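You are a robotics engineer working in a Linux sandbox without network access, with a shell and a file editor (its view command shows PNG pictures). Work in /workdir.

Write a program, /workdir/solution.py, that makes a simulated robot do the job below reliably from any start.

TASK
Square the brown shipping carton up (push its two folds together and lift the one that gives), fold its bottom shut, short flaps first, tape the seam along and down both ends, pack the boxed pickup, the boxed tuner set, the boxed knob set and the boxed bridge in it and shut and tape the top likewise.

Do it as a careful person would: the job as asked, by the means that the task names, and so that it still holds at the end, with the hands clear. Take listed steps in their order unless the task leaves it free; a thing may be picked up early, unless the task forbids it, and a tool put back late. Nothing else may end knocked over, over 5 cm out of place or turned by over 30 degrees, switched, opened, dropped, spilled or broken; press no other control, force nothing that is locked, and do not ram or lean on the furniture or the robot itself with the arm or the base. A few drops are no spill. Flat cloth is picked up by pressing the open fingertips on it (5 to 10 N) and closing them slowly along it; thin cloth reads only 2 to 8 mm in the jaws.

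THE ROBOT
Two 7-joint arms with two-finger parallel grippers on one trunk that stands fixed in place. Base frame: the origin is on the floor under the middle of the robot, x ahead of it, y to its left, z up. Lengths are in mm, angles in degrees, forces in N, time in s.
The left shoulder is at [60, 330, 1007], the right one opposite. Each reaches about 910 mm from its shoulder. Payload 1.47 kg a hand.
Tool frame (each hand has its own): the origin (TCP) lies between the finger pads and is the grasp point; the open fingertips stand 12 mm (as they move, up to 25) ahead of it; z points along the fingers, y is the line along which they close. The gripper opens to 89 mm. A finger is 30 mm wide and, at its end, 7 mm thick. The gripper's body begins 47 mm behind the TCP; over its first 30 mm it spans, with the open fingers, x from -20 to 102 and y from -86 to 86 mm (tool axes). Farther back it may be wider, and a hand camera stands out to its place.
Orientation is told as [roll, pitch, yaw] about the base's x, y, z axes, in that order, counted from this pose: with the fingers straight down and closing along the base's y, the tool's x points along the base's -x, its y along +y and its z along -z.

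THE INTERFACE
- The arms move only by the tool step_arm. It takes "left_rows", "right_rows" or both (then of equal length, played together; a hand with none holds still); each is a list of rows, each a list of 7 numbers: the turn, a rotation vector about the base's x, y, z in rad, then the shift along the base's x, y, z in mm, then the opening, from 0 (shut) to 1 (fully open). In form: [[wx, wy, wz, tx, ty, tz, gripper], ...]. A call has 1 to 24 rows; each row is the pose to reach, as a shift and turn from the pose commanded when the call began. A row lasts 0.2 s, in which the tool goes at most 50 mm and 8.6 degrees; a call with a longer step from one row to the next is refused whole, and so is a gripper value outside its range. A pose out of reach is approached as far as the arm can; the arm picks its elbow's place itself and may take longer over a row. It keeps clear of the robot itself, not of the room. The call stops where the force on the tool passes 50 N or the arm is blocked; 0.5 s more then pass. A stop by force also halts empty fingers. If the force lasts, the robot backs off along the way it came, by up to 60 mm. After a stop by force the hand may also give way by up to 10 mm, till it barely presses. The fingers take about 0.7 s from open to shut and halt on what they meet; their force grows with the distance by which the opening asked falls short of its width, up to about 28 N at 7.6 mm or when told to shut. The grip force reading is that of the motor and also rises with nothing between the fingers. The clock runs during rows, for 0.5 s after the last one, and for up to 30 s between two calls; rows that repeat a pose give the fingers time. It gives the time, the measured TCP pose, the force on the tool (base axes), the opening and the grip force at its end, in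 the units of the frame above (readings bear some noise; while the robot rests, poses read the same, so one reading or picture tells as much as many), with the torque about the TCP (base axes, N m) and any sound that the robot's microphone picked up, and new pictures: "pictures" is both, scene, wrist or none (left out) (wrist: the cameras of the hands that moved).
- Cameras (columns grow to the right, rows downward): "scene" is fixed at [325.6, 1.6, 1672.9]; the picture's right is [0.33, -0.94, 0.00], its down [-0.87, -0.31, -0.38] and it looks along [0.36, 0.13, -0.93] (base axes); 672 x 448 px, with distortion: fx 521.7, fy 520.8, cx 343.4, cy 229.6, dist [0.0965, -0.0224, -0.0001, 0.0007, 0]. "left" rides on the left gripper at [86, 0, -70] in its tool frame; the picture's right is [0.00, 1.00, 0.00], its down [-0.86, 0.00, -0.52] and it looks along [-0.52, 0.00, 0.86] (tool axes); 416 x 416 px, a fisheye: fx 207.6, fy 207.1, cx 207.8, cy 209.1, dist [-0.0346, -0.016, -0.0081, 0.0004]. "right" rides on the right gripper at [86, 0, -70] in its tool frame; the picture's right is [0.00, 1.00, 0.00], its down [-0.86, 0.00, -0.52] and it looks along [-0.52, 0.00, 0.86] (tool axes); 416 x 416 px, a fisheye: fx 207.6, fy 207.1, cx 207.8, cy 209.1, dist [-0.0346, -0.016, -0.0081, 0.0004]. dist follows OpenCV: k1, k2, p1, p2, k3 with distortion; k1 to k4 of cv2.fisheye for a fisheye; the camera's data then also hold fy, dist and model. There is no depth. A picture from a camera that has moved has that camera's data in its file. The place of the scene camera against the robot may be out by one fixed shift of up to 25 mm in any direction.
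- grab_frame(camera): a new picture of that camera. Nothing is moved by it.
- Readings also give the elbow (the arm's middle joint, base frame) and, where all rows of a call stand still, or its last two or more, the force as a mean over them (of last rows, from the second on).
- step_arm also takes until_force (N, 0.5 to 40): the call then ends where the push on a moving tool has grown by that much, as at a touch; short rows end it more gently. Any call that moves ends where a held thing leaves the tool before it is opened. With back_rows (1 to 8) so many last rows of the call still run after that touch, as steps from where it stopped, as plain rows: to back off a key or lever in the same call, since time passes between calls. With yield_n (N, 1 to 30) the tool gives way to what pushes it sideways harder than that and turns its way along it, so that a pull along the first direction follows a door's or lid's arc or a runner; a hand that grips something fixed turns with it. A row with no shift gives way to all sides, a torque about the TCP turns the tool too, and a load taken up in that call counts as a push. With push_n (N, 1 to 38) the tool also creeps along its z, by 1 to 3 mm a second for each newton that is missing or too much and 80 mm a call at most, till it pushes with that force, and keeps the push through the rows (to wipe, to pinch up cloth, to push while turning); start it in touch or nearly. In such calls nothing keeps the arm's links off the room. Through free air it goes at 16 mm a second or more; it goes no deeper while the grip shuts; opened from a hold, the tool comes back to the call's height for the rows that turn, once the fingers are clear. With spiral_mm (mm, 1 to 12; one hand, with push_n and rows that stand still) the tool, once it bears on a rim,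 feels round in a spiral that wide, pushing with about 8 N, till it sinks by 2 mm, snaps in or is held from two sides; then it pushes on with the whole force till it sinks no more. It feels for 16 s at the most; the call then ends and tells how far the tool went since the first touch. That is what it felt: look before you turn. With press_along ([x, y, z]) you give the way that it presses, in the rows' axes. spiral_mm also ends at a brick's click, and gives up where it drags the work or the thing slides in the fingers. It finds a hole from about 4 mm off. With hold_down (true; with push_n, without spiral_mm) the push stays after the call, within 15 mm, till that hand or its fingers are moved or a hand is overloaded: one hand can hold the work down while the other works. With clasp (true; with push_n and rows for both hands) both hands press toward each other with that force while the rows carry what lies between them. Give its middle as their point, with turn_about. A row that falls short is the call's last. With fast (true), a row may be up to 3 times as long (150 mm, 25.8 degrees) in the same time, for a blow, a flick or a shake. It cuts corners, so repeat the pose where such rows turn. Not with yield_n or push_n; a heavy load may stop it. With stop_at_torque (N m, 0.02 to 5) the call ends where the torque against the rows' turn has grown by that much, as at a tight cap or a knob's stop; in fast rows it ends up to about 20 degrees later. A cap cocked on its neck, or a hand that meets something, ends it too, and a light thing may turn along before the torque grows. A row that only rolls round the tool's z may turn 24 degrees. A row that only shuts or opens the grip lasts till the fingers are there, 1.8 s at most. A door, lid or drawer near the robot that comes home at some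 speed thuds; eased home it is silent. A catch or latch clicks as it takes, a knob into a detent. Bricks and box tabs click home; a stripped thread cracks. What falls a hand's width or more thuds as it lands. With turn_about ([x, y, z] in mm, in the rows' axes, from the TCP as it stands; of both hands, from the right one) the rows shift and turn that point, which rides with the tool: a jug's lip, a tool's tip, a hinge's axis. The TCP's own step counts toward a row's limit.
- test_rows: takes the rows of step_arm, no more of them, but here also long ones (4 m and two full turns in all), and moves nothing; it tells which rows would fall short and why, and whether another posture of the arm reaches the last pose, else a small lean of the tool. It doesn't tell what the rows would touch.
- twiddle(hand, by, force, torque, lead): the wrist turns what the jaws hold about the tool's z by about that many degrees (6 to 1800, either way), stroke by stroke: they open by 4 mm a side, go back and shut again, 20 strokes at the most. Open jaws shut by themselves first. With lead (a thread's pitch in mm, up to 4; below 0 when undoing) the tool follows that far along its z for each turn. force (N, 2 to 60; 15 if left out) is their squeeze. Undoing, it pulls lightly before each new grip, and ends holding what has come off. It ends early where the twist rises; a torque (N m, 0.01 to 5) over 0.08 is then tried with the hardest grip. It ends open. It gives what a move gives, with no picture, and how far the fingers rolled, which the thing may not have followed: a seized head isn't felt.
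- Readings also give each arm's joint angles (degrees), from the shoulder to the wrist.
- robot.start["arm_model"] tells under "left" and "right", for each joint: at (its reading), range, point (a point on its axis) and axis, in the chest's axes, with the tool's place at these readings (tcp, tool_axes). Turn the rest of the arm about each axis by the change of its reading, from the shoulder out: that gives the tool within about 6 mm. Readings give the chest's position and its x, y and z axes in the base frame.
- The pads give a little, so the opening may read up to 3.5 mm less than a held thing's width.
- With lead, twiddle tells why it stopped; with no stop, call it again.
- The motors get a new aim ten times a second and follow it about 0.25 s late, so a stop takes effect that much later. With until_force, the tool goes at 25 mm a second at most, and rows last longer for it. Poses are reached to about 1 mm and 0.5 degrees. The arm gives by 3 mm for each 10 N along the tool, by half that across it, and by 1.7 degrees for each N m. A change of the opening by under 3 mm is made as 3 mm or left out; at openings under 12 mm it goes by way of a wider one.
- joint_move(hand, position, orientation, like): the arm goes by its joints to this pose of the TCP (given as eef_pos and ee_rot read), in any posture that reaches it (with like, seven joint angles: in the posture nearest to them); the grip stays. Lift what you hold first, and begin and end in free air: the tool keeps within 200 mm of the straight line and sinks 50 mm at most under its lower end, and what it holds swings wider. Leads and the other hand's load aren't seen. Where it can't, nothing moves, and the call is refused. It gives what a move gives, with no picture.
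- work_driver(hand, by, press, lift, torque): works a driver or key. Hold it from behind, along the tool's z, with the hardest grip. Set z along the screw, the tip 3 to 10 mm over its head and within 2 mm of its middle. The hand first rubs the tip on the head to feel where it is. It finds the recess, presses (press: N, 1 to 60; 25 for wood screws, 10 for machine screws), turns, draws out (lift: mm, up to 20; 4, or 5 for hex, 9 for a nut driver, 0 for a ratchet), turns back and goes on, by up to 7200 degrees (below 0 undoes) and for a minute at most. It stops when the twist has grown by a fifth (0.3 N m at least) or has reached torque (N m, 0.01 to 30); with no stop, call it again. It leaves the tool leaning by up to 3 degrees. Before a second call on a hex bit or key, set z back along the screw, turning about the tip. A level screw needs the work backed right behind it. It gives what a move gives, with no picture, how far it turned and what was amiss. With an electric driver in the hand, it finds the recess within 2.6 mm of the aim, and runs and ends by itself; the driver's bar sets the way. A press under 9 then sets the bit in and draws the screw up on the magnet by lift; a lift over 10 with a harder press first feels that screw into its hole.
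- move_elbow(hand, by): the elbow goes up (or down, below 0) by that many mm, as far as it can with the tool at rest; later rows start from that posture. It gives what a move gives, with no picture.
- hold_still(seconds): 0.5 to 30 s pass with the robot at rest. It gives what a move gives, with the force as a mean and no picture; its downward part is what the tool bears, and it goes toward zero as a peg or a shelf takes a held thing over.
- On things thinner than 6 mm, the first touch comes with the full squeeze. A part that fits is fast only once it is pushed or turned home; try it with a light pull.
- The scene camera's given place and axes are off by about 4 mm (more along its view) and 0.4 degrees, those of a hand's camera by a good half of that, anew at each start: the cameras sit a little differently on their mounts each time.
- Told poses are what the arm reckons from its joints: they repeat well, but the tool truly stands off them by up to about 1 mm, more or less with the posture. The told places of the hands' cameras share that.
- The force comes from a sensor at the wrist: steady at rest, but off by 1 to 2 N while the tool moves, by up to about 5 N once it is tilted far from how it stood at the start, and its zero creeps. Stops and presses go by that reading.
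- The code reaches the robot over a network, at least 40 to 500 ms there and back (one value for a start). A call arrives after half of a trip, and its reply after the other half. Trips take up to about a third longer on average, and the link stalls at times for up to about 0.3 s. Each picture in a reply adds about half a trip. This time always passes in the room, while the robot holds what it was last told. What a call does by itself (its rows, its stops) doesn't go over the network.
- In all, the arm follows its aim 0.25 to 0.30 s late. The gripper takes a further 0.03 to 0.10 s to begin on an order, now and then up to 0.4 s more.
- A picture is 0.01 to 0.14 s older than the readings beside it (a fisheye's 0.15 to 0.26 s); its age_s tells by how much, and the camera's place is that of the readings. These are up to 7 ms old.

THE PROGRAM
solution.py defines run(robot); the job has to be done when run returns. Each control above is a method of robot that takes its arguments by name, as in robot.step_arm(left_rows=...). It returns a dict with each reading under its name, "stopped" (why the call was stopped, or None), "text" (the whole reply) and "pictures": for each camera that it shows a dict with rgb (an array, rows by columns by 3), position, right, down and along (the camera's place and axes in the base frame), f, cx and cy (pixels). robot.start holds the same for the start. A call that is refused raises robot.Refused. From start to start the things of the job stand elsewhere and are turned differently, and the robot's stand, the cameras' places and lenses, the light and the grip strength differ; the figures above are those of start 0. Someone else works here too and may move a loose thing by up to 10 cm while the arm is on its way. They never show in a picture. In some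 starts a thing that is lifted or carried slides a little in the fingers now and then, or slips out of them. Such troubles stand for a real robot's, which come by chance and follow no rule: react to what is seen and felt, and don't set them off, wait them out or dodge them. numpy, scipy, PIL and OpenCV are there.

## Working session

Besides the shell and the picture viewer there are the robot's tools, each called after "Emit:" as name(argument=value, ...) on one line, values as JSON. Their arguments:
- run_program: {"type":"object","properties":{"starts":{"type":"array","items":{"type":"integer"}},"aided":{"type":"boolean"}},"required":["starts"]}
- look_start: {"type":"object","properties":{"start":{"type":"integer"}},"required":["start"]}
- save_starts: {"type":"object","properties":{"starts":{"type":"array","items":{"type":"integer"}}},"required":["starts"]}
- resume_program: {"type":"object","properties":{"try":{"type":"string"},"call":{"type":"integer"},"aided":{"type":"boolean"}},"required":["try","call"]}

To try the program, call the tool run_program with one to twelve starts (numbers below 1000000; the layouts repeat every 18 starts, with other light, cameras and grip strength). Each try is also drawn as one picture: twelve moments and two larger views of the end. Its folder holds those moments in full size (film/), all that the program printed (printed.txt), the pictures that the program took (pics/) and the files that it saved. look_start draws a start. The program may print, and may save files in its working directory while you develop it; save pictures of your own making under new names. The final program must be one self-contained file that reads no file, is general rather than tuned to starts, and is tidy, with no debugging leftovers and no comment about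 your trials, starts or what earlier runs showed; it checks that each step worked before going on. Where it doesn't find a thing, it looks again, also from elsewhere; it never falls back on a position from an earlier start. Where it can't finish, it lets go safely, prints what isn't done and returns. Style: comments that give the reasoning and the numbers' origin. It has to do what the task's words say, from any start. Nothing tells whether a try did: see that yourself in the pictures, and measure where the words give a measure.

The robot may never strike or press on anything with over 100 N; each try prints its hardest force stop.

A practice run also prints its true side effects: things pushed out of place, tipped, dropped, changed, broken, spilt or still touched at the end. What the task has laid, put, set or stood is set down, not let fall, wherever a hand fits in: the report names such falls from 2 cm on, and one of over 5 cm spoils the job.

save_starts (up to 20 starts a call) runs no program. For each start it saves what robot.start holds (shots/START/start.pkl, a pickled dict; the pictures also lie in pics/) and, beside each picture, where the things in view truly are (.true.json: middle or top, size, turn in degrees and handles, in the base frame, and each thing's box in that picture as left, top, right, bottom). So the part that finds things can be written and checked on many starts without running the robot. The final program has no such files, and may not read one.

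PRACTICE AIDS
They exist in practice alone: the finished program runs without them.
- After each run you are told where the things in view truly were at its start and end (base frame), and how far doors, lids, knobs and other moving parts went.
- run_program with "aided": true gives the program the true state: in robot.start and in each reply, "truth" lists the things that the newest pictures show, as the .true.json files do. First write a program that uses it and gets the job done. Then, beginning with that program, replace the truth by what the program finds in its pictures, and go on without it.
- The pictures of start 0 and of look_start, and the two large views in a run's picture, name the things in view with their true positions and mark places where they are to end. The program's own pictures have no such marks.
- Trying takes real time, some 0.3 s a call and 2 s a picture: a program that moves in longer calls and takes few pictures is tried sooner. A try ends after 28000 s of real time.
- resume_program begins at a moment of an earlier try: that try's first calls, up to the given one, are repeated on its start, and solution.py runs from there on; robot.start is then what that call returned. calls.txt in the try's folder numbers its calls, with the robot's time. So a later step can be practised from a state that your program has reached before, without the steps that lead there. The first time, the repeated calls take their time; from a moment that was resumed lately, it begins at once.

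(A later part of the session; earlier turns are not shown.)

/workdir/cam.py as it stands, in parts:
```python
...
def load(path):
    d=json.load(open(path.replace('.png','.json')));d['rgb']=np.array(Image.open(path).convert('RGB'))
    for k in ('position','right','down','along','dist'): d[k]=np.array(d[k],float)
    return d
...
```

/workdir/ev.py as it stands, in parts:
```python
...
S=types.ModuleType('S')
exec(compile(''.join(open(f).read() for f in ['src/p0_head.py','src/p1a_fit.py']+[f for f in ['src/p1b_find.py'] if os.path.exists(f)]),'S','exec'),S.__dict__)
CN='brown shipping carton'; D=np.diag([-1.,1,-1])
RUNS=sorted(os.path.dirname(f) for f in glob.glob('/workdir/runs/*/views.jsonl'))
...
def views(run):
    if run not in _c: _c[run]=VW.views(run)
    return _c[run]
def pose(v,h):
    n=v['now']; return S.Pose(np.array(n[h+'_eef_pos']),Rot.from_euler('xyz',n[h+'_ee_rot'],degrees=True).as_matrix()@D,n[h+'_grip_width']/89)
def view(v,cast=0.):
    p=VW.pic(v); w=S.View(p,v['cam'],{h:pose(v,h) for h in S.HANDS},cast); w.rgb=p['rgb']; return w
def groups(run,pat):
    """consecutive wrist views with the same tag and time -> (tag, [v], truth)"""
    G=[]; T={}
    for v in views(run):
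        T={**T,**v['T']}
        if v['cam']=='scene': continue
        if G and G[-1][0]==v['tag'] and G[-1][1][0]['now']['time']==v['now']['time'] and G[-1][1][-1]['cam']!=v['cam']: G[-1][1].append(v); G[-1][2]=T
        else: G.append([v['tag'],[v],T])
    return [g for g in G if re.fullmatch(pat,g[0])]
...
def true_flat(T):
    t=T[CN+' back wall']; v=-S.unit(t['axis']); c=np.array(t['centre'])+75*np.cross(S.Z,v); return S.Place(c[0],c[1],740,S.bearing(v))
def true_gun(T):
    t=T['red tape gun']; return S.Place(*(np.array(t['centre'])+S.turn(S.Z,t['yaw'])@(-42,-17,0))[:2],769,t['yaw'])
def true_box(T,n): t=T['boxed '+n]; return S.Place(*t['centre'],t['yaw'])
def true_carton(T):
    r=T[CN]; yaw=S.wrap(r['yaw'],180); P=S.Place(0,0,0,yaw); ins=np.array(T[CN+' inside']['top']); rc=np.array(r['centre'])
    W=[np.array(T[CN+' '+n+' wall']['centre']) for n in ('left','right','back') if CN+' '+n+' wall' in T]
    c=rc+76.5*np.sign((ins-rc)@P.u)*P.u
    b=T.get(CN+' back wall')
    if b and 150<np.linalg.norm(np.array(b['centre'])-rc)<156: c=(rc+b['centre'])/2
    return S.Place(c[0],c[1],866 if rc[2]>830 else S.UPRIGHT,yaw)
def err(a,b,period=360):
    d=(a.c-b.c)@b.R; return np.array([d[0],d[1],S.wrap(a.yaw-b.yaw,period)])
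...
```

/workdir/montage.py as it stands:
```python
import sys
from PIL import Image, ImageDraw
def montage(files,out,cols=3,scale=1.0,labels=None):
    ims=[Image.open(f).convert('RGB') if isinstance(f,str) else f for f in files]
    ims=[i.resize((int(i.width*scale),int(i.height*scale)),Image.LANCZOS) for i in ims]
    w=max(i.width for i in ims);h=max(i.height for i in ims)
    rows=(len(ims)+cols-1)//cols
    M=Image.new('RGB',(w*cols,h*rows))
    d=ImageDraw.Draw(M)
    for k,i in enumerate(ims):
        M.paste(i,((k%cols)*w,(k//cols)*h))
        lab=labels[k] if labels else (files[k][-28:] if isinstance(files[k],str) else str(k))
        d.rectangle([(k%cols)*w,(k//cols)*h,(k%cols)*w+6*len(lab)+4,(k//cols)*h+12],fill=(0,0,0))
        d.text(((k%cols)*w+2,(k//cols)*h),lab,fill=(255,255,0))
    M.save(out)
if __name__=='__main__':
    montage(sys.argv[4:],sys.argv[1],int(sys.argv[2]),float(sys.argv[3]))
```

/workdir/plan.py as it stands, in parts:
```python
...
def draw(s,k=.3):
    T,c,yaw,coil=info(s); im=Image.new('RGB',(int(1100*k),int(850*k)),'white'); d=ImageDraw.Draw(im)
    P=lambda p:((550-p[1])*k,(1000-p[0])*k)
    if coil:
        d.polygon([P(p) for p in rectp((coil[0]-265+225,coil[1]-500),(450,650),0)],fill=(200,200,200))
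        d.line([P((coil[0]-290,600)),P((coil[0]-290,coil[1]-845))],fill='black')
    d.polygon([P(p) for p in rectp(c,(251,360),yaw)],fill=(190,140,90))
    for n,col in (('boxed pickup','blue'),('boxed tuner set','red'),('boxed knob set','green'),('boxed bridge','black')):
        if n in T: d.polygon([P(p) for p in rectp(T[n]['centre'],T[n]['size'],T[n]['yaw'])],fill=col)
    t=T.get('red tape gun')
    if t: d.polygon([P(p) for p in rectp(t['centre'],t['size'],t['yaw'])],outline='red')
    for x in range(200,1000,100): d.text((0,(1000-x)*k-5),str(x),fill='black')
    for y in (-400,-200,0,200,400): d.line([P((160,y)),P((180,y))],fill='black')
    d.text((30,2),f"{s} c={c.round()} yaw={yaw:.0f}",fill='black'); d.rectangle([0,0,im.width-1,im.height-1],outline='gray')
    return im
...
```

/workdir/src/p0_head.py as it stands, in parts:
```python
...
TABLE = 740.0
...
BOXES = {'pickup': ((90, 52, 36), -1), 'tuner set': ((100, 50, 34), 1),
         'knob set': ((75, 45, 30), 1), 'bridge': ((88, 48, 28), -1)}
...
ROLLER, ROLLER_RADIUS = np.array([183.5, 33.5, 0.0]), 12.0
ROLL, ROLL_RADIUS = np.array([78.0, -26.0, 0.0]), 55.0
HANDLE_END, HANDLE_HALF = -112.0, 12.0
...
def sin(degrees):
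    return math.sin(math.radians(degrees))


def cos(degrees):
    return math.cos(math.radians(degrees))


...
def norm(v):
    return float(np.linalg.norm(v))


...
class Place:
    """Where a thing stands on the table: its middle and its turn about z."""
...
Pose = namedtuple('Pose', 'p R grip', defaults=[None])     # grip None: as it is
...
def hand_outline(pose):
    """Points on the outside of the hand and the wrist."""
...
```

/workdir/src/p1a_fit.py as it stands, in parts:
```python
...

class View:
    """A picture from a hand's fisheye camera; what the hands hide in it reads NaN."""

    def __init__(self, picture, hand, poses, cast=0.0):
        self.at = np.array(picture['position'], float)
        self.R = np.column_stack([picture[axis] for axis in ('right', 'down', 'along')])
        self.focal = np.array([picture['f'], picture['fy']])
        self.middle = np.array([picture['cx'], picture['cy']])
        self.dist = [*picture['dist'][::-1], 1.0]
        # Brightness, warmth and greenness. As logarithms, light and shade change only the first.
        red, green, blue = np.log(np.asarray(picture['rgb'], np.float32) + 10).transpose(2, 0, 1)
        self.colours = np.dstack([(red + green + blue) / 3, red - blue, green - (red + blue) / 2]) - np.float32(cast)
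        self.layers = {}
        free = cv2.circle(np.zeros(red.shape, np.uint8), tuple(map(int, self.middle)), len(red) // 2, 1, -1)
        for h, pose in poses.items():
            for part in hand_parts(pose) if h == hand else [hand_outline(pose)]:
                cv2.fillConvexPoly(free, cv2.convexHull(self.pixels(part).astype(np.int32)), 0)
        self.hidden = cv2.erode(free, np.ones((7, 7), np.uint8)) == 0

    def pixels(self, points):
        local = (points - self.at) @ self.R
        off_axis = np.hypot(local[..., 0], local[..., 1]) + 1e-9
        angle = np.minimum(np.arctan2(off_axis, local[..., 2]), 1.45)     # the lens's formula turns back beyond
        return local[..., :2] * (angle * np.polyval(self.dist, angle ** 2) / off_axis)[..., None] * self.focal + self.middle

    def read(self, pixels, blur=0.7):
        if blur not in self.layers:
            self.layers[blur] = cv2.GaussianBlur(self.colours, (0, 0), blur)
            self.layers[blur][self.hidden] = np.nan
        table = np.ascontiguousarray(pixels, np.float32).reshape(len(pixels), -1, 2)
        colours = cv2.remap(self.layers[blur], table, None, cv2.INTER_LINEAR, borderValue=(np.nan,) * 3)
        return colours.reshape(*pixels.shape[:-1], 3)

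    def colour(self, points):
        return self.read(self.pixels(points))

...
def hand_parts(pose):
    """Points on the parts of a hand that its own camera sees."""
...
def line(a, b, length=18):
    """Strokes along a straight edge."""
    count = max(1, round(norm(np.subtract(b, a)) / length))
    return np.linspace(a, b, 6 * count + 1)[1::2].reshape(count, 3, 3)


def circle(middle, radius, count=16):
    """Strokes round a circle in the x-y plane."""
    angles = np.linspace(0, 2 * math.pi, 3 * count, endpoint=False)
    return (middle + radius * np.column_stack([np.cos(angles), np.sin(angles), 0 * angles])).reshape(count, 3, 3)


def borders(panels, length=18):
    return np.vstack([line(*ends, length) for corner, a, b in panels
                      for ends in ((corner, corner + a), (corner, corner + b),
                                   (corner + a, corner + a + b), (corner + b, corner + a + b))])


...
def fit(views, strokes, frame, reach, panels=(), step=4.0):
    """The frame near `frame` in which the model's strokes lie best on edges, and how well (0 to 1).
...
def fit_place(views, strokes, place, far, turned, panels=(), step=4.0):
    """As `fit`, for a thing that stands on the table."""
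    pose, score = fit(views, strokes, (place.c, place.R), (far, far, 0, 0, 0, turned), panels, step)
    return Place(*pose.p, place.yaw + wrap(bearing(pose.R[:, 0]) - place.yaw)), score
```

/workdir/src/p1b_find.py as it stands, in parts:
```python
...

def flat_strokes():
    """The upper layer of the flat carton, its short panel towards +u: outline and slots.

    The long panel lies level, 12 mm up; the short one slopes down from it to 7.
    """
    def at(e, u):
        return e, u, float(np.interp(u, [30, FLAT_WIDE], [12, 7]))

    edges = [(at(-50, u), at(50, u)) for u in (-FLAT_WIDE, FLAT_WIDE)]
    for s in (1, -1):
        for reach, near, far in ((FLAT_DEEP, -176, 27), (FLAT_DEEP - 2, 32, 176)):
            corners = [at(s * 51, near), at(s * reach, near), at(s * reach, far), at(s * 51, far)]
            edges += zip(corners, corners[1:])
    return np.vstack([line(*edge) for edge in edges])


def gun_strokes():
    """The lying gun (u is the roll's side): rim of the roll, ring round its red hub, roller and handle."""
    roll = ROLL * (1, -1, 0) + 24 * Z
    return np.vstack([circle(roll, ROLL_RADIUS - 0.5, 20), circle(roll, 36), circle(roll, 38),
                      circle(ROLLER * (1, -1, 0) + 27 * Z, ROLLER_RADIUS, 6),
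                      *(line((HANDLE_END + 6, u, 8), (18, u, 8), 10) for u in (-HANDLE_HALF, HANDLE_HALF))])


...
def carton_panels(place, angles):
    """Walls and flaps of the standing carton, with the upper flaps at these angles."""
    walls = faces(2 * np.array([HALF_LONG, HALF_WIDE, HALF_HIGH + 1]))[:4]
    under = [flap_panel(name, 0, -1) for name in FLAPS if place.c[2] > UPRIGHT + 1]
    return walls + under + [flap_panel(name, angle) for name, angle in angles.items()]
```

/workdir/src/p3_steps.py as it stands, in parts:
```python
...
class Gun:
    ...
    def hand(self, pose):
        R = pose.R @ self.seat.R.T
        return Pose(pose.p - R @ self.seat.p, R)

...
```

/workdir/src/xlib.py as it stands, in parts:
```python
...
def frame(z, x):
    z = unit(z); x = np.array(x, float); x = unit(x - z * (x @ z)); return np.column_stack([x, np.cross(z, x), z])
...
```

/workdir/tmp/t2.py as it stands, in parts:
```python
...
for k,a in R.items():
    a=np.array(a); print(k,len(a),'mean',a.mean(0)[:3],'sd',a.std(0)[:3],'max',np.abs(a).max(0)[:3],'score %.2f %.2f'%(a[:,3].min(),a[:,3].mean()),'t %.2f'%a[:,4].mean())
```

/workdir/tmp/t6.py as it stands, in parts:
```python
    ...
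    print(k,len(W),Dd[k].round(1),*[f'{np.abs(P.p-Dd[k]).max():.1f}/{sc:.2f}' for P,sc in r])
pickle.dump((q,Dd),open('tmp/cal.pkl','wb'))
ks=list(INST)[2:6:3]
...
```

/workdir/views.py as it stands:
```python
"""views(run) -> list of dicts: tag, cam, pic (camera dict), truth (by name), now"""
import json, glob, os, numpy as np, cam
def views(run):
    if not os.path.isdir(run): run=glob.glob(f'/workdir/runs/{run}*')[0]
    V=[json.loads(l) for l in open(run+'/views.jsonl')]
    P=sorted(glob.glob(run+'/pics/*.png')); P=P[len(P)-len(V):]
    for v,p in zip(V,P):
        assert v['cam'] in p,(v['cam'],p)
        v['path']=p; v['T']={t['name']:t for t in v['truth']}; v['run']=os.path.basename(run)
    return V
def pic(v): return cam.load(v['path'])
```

View /workdir/tmp/a.png

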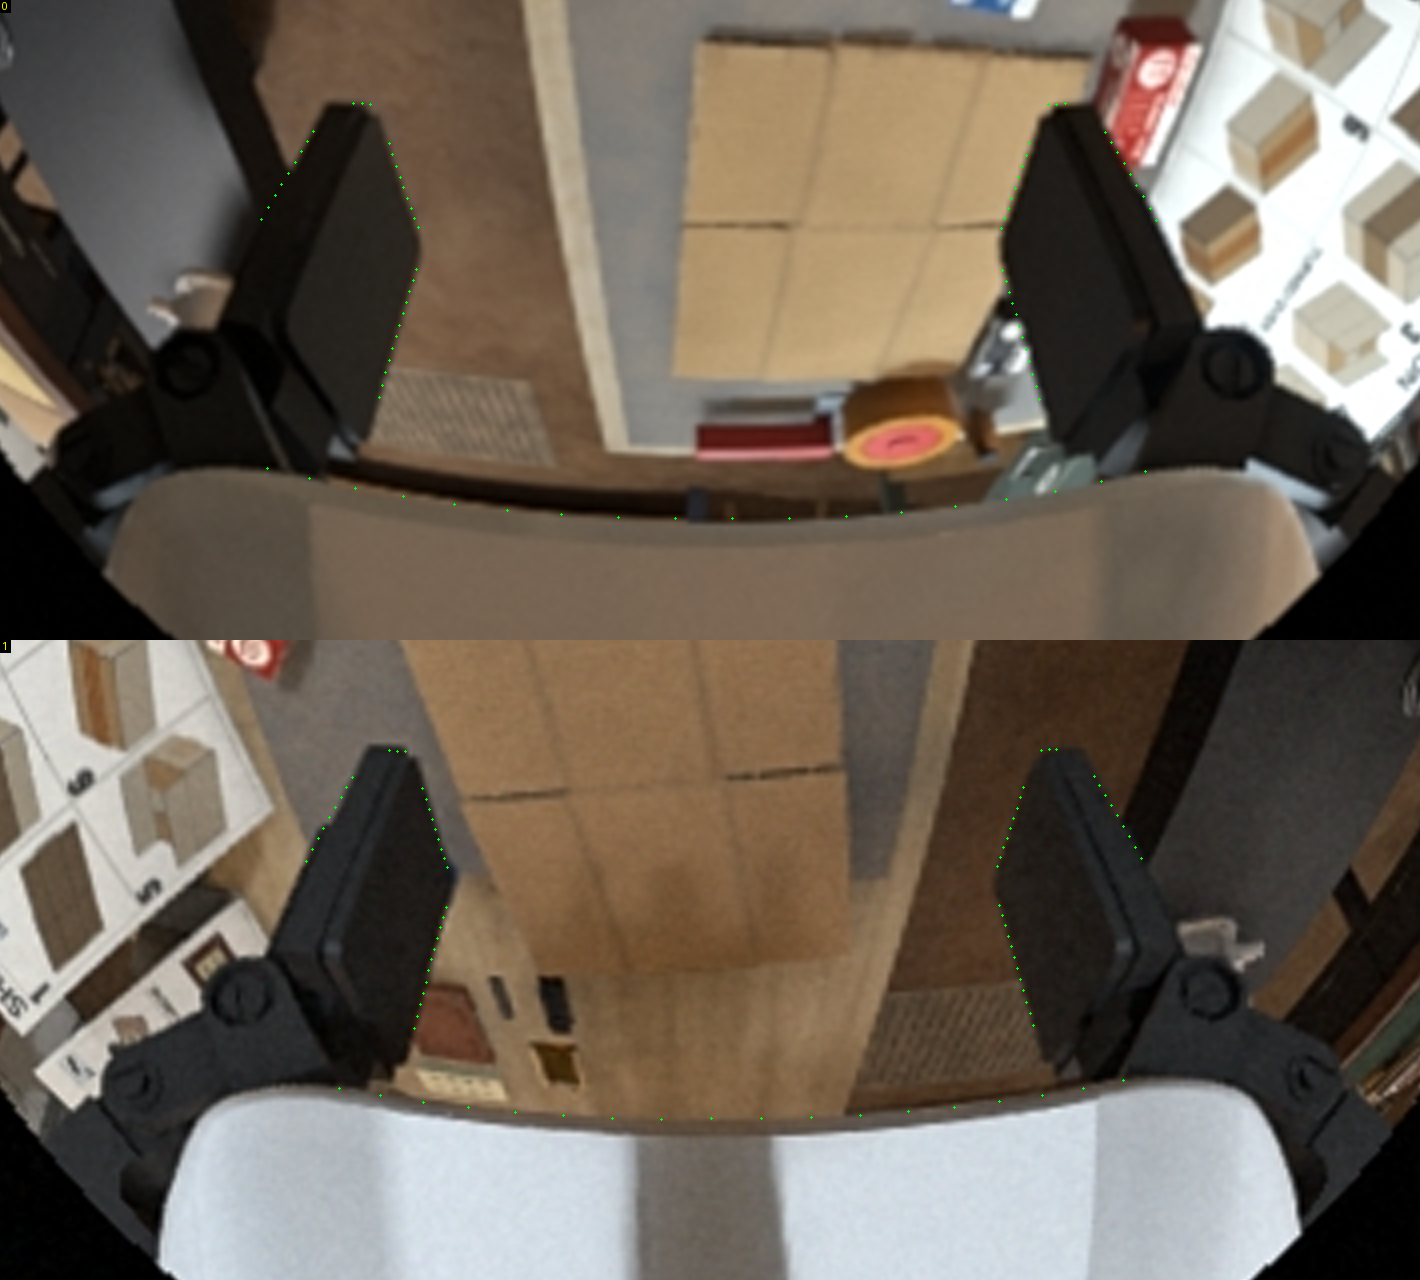

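```bash
cd /workdir && python3 - <<'E'
s=open('src/p1a_fit.py').read()
old=s[s.index('class View:'):s.index('    def pixels(self')]
new='''class View:
    """A picture from a hand's fisheye camera.

    `hidden` holds groups of points; what lies behind any group reads NaN.
    """

    def __init__(self, picture, hidden=(), shift=0.0, cast=0.0):
        self.at = np.array(picture['position'], float) + shift
        self.R = np.column_stack([picture[axis] for axis in ('right', 'down', 'along')])
        self.focal = np.array([picture['f'], picture['fy']])
        self.middle = np.array([picture['cx'], picture['cy']])
        self.dist = [*picture['dist'][::-1], 1.0]
        # Brightness, warmth and greenness. As logarithms, light and shade change only the first.
        red, green, blue = np.log(np.asarray(picture['rgb'], np.float32) + 10).transpose(2, 0, 1)
        self.colours = np.dstack([(red + green + blue) / 3, red - blue, green - (red + blue) / 2]) - np.float32(cast)
        self.layers = {}
        free = cv2.circle(np.zeros(red.shape, np.uint8), tuple(map(int, self.middle)), len(red) // 2, 1, -1)
        for points in hidden:
            cv2.fillConvexPoly(free, cv2.convexHull(self.pixels(points).astype(np.int32)), 0)
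        self.hidden = cv2.erode(free, np.ones((5, 5), np.uint8)) == 0

'''
s=s.replace(old,new)
open('src/p1a_fit.py','w').write(s)
s=open('src/p1b_find.py').read()
s=s.replace('def flat_strokes():','''def hand_strokes():
    """The open fingers' outline and the rim of the gripper's body, in the tool frame."""
    edges = []
    for s in (1, -1):
        edges += [line((-12.9, s * 44.4, -20), (-12.9, s * 44.4, 6), 7), line((-10, s * 44.4, 10.1), (10, s * 44.4, 10.1), 7),
                  line((14, s * 46, 12.3), (14, s * 50, 12.3)), line((14, s * 53.2, 7), (14, s * 54.5, -12), 7)]
        edges += [line((33, 0, z), (33, s * 30, z - 0.7), 15) for z in RIM]
    return np.vstack(edges)


RIM = (-50.1, -51.5)
def flat_strokes():''')
open('src/p1b_find.py','w').write(s)
s=open('ev.py').read()
old=s[s.index('def view(v'):s.index('def groups')]
new='''MOUNT={}; CAST={}
def tool(v):
    """tool pose from the told camera"""
    p=VW.pic(v); a=np.radians(31.2); MR=np.array([(0,1,0),(-np.cos(a),0,-np.sin(a)),(-np.sin(a),0,np.cos(a))]).T
    R=np.column_stack([p[k] for k in ('right','down','along')])@MR.T
    return S.Pose(p['position']-R@(86,0,-70),R,v['now'][v['cam']+'_grip_width']/89)
def mount(v):
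    k=v['run'],v['cam']
    if k not in MOUNT:
        v0=[x for x in views('/workdir/runs/'+v['run']) if x['cam']==v['cam'] and x['tag']=='flat'][0]; P=tool(v0)
        f,sc=S.fit([S.View(VW.pic(v0))],S.hand_strokes(),P,(9,9,9,0,0,0),step=1.5); MOUNT[k]=(P.p-f.p)@P.R
    return MOUNT[k]
def cast(v):
    k=v['run'],v['cam']
    if k not in CAST:
        v0=[x for x in views('/workdir/runs/'+v['run']) if x['cam']==v['cam'] and x['tag']=='flat'][0]
        CAST[k]=S.mat_colour(view(v0,raw=True)) if hasattr(S,'mat_colour') else 0.
    return CAST[k]
def view(v,raw=False,hide=()):
    p=VW.pic(v); h=v['cam']; o='left' if h=='right' else 'right'; P=tool(v)
    w=S.View(p,S.hand_parts(P)+[S.hand_outline(pose(v,o))]+list(hide),P.R@mount(v),0. if raw else cast(v)); w.rgb=p['rgb']; return w
'''
s=s.replace(old,new); open('ev.py','w').write(s)
E
cat tmp/t1.py
cat > tmp/t7.py <<'E'
from ev import *
import ev
np.set_printoptions(precision=1,suppress=True,linewidth=200,sign=' ')
q,Dd=pickle.load(open('tmp/cal.pkl','rb'))
rng=np.random.default_rng(0)
def pert(p,d,a): return S.Place(p.c[0]+rng.uniform(-d,d),p.c[1]+rng.uniform(-d,d),p.c[2],p.yaw+rng.uniform(-a,a))
for rim in (None,(),(-50.1,),(-50.1,-51.5),(-50.1,-52.)):
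    ev.MOUNT.clear(); S.RIM=rim
    if rim is None:
        for run in RUNS[6:]:
            for h in S.HANDS: ev.MOUNT[os.path.basename(run),h]=np.zeros(3)
    R={}
    for run in RUNS[6:]:
        for tag,V,T in groups(run,'flat|flatlow|gun|gun low|carton open|carton pack'):
            W=[view(v) for v in V]
            if 'flat' in tag: t=true_flat(T); p,sc=S.fit_place(W,S.flat_strokes(),pert(t,5,1),8,2)
            elif 'gun' in tag: t=true_gun(T); p,sc=S.fit_place(W,S.gun_strokes(),pert(t,5,1),8,2)
            else:
                t=true_carton(T); P=S.carton_panels(t,dict(far=0,near=0,left=0,right=0)); p,sc=S.fit_place(W,S.borders(P),pert(t,5,1),8,2,P)
            R.setdefault(tag,[]).append([*err(p,t),sc])
    print('RIM',rim)
    if rim is not None: print(' vs multi',np.std([ev.MOUNT[k[0].replace('/','_start'),k[1]]+Dd[k] for k in Dd],0),np.abs([ev.MOUNT[k[0].replace('/','_start'),k[1]]+Dd[k] for k in Dd]).max(0))
    for k,a in R.items():
        a=np.array(a); print('  ',k,len(a),'mean',a.mean(0)[:3],'sd',a.std(0)[:3],'max',np.abs(a).max(0)[:3],'score %.2f %.2f'%(a[:,3].min(),a[:,3].mean()))
E
time ./py tmp/t7.py
```

```text
from ev import *
t0=0;rng=np.random.default_rng(0)
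def pert(p,d,a): return S.Place(p.c[0]+rng.uniform(-d,d),p.c[1]+rng.uniform(-d,d),p.c[2],p.yaw+rng.uniform(-a,a))
np.set_printoptions(precision=1,suppress=True,linewidth=200,sign=' ')
for run in [RUNS[2]]+RUNS[6:]:
    s=f'{name(run):7s}'
    for tag,V,T in groups(run,'flat|flatlow')[:2]:
        t=true_flat(T); W=[view(v) for v in V]; t0=time.time()
        p,sc=S.fit_place(W,S.flat_strokes(),pert(t,12,4),16,5); s+=f' | {tag} {err(p,t)} {sc:.2f}'
    for tag,V,T in groups(run,'gun|gun low')[:2]:
        t=true_gun(T); W=[view(v) for v in V]
        p,sc=S.fit_place(W,S.gun_strokes(),pert(t,8,4),12,6,step=3); s+=f' | {tag} {err(p,t)} {sc:.2f}'
    print(s,round(time.time()-t0,2))
RIM None
   flat 30 mean [ 0.6  0.4  0. ] sd [ 1.   2.3  0.3] max [ 2.2  7.3  1. ] score 0.45 0.49
   carton open 22 mean [ 0.3  0.2 -0.1] sd [ 1.2  2.4  1. ] max [ 2.8  4.6  2.5] score 0.33 0.36
   gun 22 mean [ 1.4  1.4  0.2] sd [ 1.5  1.4  0.3] max [ 4.6  3.6  0.9] score 0.71 0.75
   carton pack 12 mean [ 0.1  0.9  0.7] sd [ 0.9  2.2  0.6] max [ 1.8  5.9  1.7] score 0.33 0.36
   flatlow 21 mean [ 0.5  0.1  0.1] sd [ 2.   2.7  0.5] max [ 5.4  5.9  1.7] score 0.35 0.44
   gun low 18 mean [ 1.2  0.8  0.4] sd [ 1.5  1.2  0.3] max [ 4.6  2.8  0.9] score 0.60 0.70
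RIM ()
 vs multi [ 0.2  0.1  0.8] [ 0.5  0.5  1.7]
   flat 30 mean [ 0.   0.4  0.1] sd [ 0.8  1.4  0.3] max [ 1.5  4.3  0.7] score 0.44 0.51
   carton open 22 mean [-0.3  0.2 -0. ] sd [ 0.7  0.7  0.9] max [ 1.8  1.6  2.2] score 0.34 0.37
   gun 22 mean [ 1.5  0.6  0.2] sd [ 0.8  0.8  0.3] max [ 3.1  2.   0.7] score 0.74 0.76
   carton pack 12 mean [-0.6  0.5  0.8] sd [ 0.8  0.8  0.7] max [ 2.6  2.1  2.4] score 0.34 0.37
   flatlow 21 mean [-0.2  0.6  0.2] sd [ 0.8  1.2  0.2] max [ 1.9  2.9  0.7] score 0.37 0.47
   gun low 18 mean [ 1.6  0.2  0.4] sd [ 0.7  0.8  0.3] max [ 2.8  1.4  1. ] score 0.66 0.75
RIM (-50.1,)
 vs multi [ 0.2  0.1  0.7] [ 0.5  0.6  1.7]
   flat 30 mean [ 0.   0.2  0.1] sd [ 0.8  1.4  0.3] max [ 1.8  4.4  0.7] score 0.44 0.51
   carton open 22 mean [-0.4  0.2 -0. ] sd [ 0.6  0.7  0.9] max [ 2.   1.7  2.1] score 0.34 0.37
   gun 22 mean [ 1.6  0.6  0.2] sd [ 0.8  0.8  0.3] max [ 3.3  2.1  0.7] score 0.74 0.76
   carton pack 12 mean [-0.6  0.3  0.7] sd [ 0.9  0.6  0.7] max [ 2.8  1.5  2.6] score 0.35 0.37
   flatlow 21 mean [-0.1  0.2  0.2] sd [ 0.7  1.3  0.2] max [ 1.5  2.9  0.8] score 0.37 0.47
   gun low 18 mean [ 1.7  0.2  0.5] sd [ 0.8  0.7  0.3] max [ 2.9  1.2  1.1] score 0.65 0.75
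RIM (-50.1, -51.5)
 vs multi [ 0.3  0.2  0.8] [ 0.5  0.6  1.6]
   flat 30 mean [-0.   0.1  0.1] sd [ 0.8  1.3  0.3] max [ 2.   4.2  0.7] score 0.45 0.51
   carton open 22 mean [-0.4  0.  -0. ] sd [ 0.6  0.7  1. ] max [ 1.8  1.5  2.2] score 0.34 0.37
   gun 22 mean [ 1.5  0.6  0.2] sd [ 0.9  0.8  0.3] max [ 3.2  1.9  0.7] score 0.74 0.76
   carton pack 12 mean [-0.6  0.4  0.8] sd [ 0.9  0.6  0.7] max [ 2.9  1.3  2.5] score 0.35 0.37
   flatlow 21 mean [-0.1  0.2  0.1] sd [ 0.6  1.2  0.3] max [ 1.3  2.6  0.8] score 0.37 0.47
   gun low 18 mean [ 1.6  0.2  0.5] sd [ 0.8  0.7  0.3] max [ 2.8  1.3  1. ] score 0.65 0.75
RIM (-50.1, -52.0)
 vs multi [ 0.2  0.2  0.8] [ 0.5  0.6  1.9]
   flat 30 mean [-0.   0.1  0.1] sd [ 0.8  1.3  0.3] max [ 1.6  4.3  0.8] score 0.44 0.51
   carton open 22 mean [-0.3  0.1  0. ] sd [ 0.6  0.7  0.9] max [ 2.   1.6  2.1] score 0.34 0.37
   gun 22 mean [ 1.5  0.6  0.2] sd [ 0.7  0.8  0.3] max [ 2.9  2.   0.7] score 0.74 0.76
   carton pack 12 mean [-0.6  0.2  0.8] sd [ 0.9  0.7  0.7] max [ 2.9  1.3  2.5] score 0.35 0.37
   flatlow 21 mean [-0.2 -0.2  0.2] sd [ 0.7  1.2  0.2] max [ 1.6  3.7  0.7] score 0.36 0.48
   gun low 18 mean [ 1.5  0.2  0.5] sd [ 0.7  0.7  0.3] max [ 2.5  1.3  1.1] score 0.63 0.75
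real	1m3.204s
user	1m1.681s
sys	0m1.483s
```

```bash
cd /workdir && python3 - <<'E'
s=open('src/p1b_find.py').read()
s=s.replace("for z in RIM]","for z in (-50.1, -51.5)]").replace("RIM = (-50.1, -51.5)\n","")
s+='''

CELL = 3.0
GRID = np.dstack(np.meshgrid(np.arange(150, 1000, CELL), np.arange(-520, 520, CELL), indexing='ij'))


def from_above(view, z):
    """The colours seen on a level plane, over GRID."""
    return view.colour(np.dstack([GRID, np.full(GRID.shape[:2], z)]))


def mat_colour(view):
    """The grey mat shows the camera's colour cast: it is the coolest of the large areas under the hand."""
    colours = from_above(view, TABLE)[np.linalg.norm(GRID - (560, 0), axis=2) < 250]
    colours = colours[np.isfinite(colours[:, 0])]
    return np.median(colours[np.abs(colours[:, 1] - np.percentile(colours[:, 1], 20)) < 0.1], axis=0)
'''
open('src/p1b_find.py','w').write(s)
E
sed -i 's/ROLL, ROLL_RADIUS = np.array(\[78.0, -26.0, 0.0\])/ROLL, ROLL_RADIUS = np.array([79.5, -26.5, 0.0])/' src/p0_head.py
cat > tmp/t8.py <<'E'
from ev import *
np.set_printoptions(precision=2,suppress=True,linewidth=250,sign=' ')
R={}; ims=[]
for run in RUNS[6:]:
    tag,V,T=groups(run,'flat')[0]
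    W=[view(v) for v in V]
    f=true_flat(T); g=true_gun(T)
    def area(p,a,b,z,e=0,u=0): return np.array([p.at(e+i*a,u+j*b,z) for i in np.linspace(-.5,.5,15) for j in np.linspace(-.5,.5,15)])
    for v,w in zip(V,W):
        A={'flat':area(f,200,300,10),'hub':area(g,40,40,24,78,26),'handle':area(g,100,14,8,-45),'ring':area(g,6,20,24,78+46,26)}
        for n,(sz,_) in S.BOXES.items():
            if 'boxed '+n in T: A[n]=area(true_box(T,n),sz[0]-4,sz[1]-4,sz[2]/2)
        R.setdefault('cast '+v['cam'],[]).append(cast(v))
        for k,p in A.items():
            c=w.colour(p); c=c[np.isfinite(c[:,0])]
            if len(c)>100:
                if k in S.BOXES: c=c[c[:,0]<np.percentile(c[:,0],50)]
                R.setdefault(k,[]).append(np.median(c,0))
        if len(ims)<12 and RUNS.index(run)%2==1:
            c=np.nan_to_num(S.from_above(w,750),nan=-2)[::-1,::-1]
            b,wa,gr=c.transpose(2,0,1); G=b+2*gr/3; Rr=b-gr/3+wa/2; B=b-gr/3-wa/2
            ims.append(Image.fromarray(np.uint8(np.clip(np.exp(np.dstack([Rr,G,B]))*110-10,0,255))))
for k,a in R.items():
    a=np.array(a); print(f'{k:10s}',len(a),'min',a.min(0),'med',np.median(a,0),'max',a.max(0))
montage(ims,'tmp/a.png',4,labels=['']*12)
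E
./py tmp/t8.py
```

```text
cast left  16 min [ 4.64  0.09 -0.03] med [ 4.88  0.16  0.01] max [ 5.07  0.27  0.04]
flat       32 min [-0.14  0.33  0.04] med [ 0.11  0.38  0.05] max [ 0.27  0.44  0.06]
hub        20 min [-0.33  0.21 -0.46] med [-0.07  0.88 -0.43] max [ 0.31  1.05 -0.18]
handle     20 min [-0.69  0.59 -0.45] med [-0.15  0.73 -0.37] max [ 0.08  0.99 -0.34]
ring       20 min [-0.16  0.25 -0.01] med [ 0.06  1.01  0.19] max [ 0.21  1.15  0.22]
pickup     25 min [-0.75 -0.71  0.01] med [-0.12 -0.65  0.02] max [ 0.03 -0.16  0.04]
tuner set  23 min [-0.75  0.39 -0.32] med [-0.09  0.71 -0.28] max [ 0.15  1.04 -0.2 ]
knob set   25 min [-0.26 -0.22  0.1 ] med [-0.07 -0.17  0.27] max [ 0.21  0.12  0.32]
bridge     21 min [-0.42 -0.16 -0.02] med [-0.28 -0.1  -0.01] max [-0.11  0.08 -0.01]
cast right 16 min [ 4.44  0.05 -0.02] med [ 4.66  0.18  0.  ] max [ 4.89  0.32  0.02]
```

View /workdir/tmp/a.png

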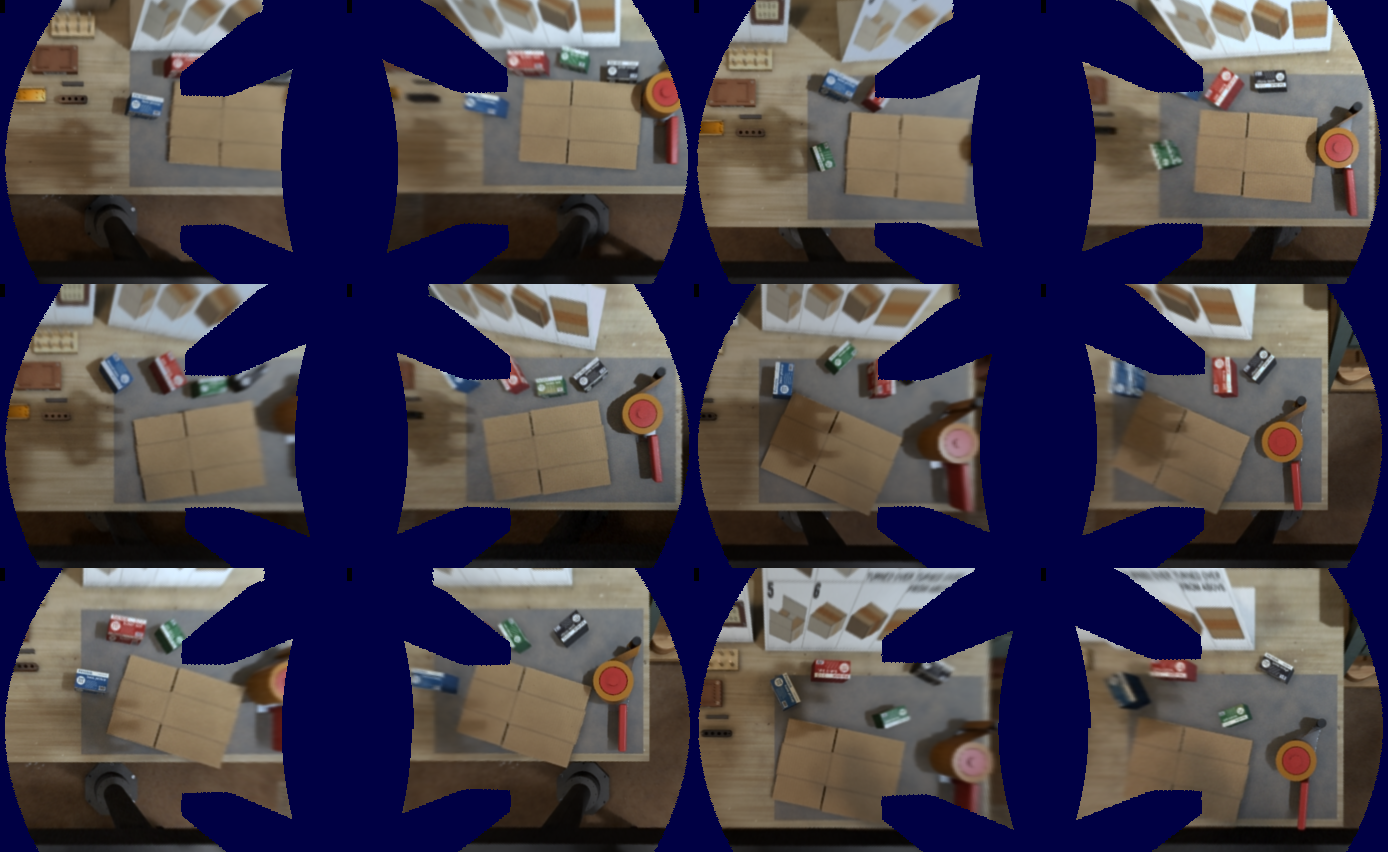

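```bash
cd /workdir && cat >> ev.py <<'E'
def show(c):
    c=np.nan_to_num(c,nan=-2); b,wa,gr=c.transpose(2,0,1); G=b+2*gr/3; Rr=b-gr/3+wa/2; B=b-gr/3-wa/2
    return Image.fromarray(np.uint8(np.clip(np.exp(np.dstack([Rr,G,B]))*110-10,0,255)))
def patch(w,p,z,half=(50,70),px=0.8):
    U,E=np.meshgrid(np.arange(half[0],-half[0],-px),np.arange(half[1],-half[1],-px))
    return w.colour(p.c+np.dstack([E,U,0*E+z])@p.R.T)
E
cat > tmp/t9.py <<'E'
from ev import *
ims=[]
for run in RUNS[7:]:
    tag,V,T=groups(run,'flat')[0]
    if 'boxed bridge' in T: ims.append(show(patch(view(V[1]),true_box(T,'bridge'),14)))
ims=ims[:11]
for n in S.BOXES:
    k=0
    for run in RUNS[7:]:
        G=groups(run,'box '+n)
        if G and k<11:
            tag,V,T=G[k%2]; ims.append(show(patch(view(V[0]),true_box(T,n),S.BOXES[n][0][2]/2))); k+=1
    while len(ims)%11: ims.append(Image.new('RGB',(10,10)))
montage(ims,'tmp/a.png',11,labels=['']*len(ims))
E
./py tmp/t9.py
```

```text
(no output)
```

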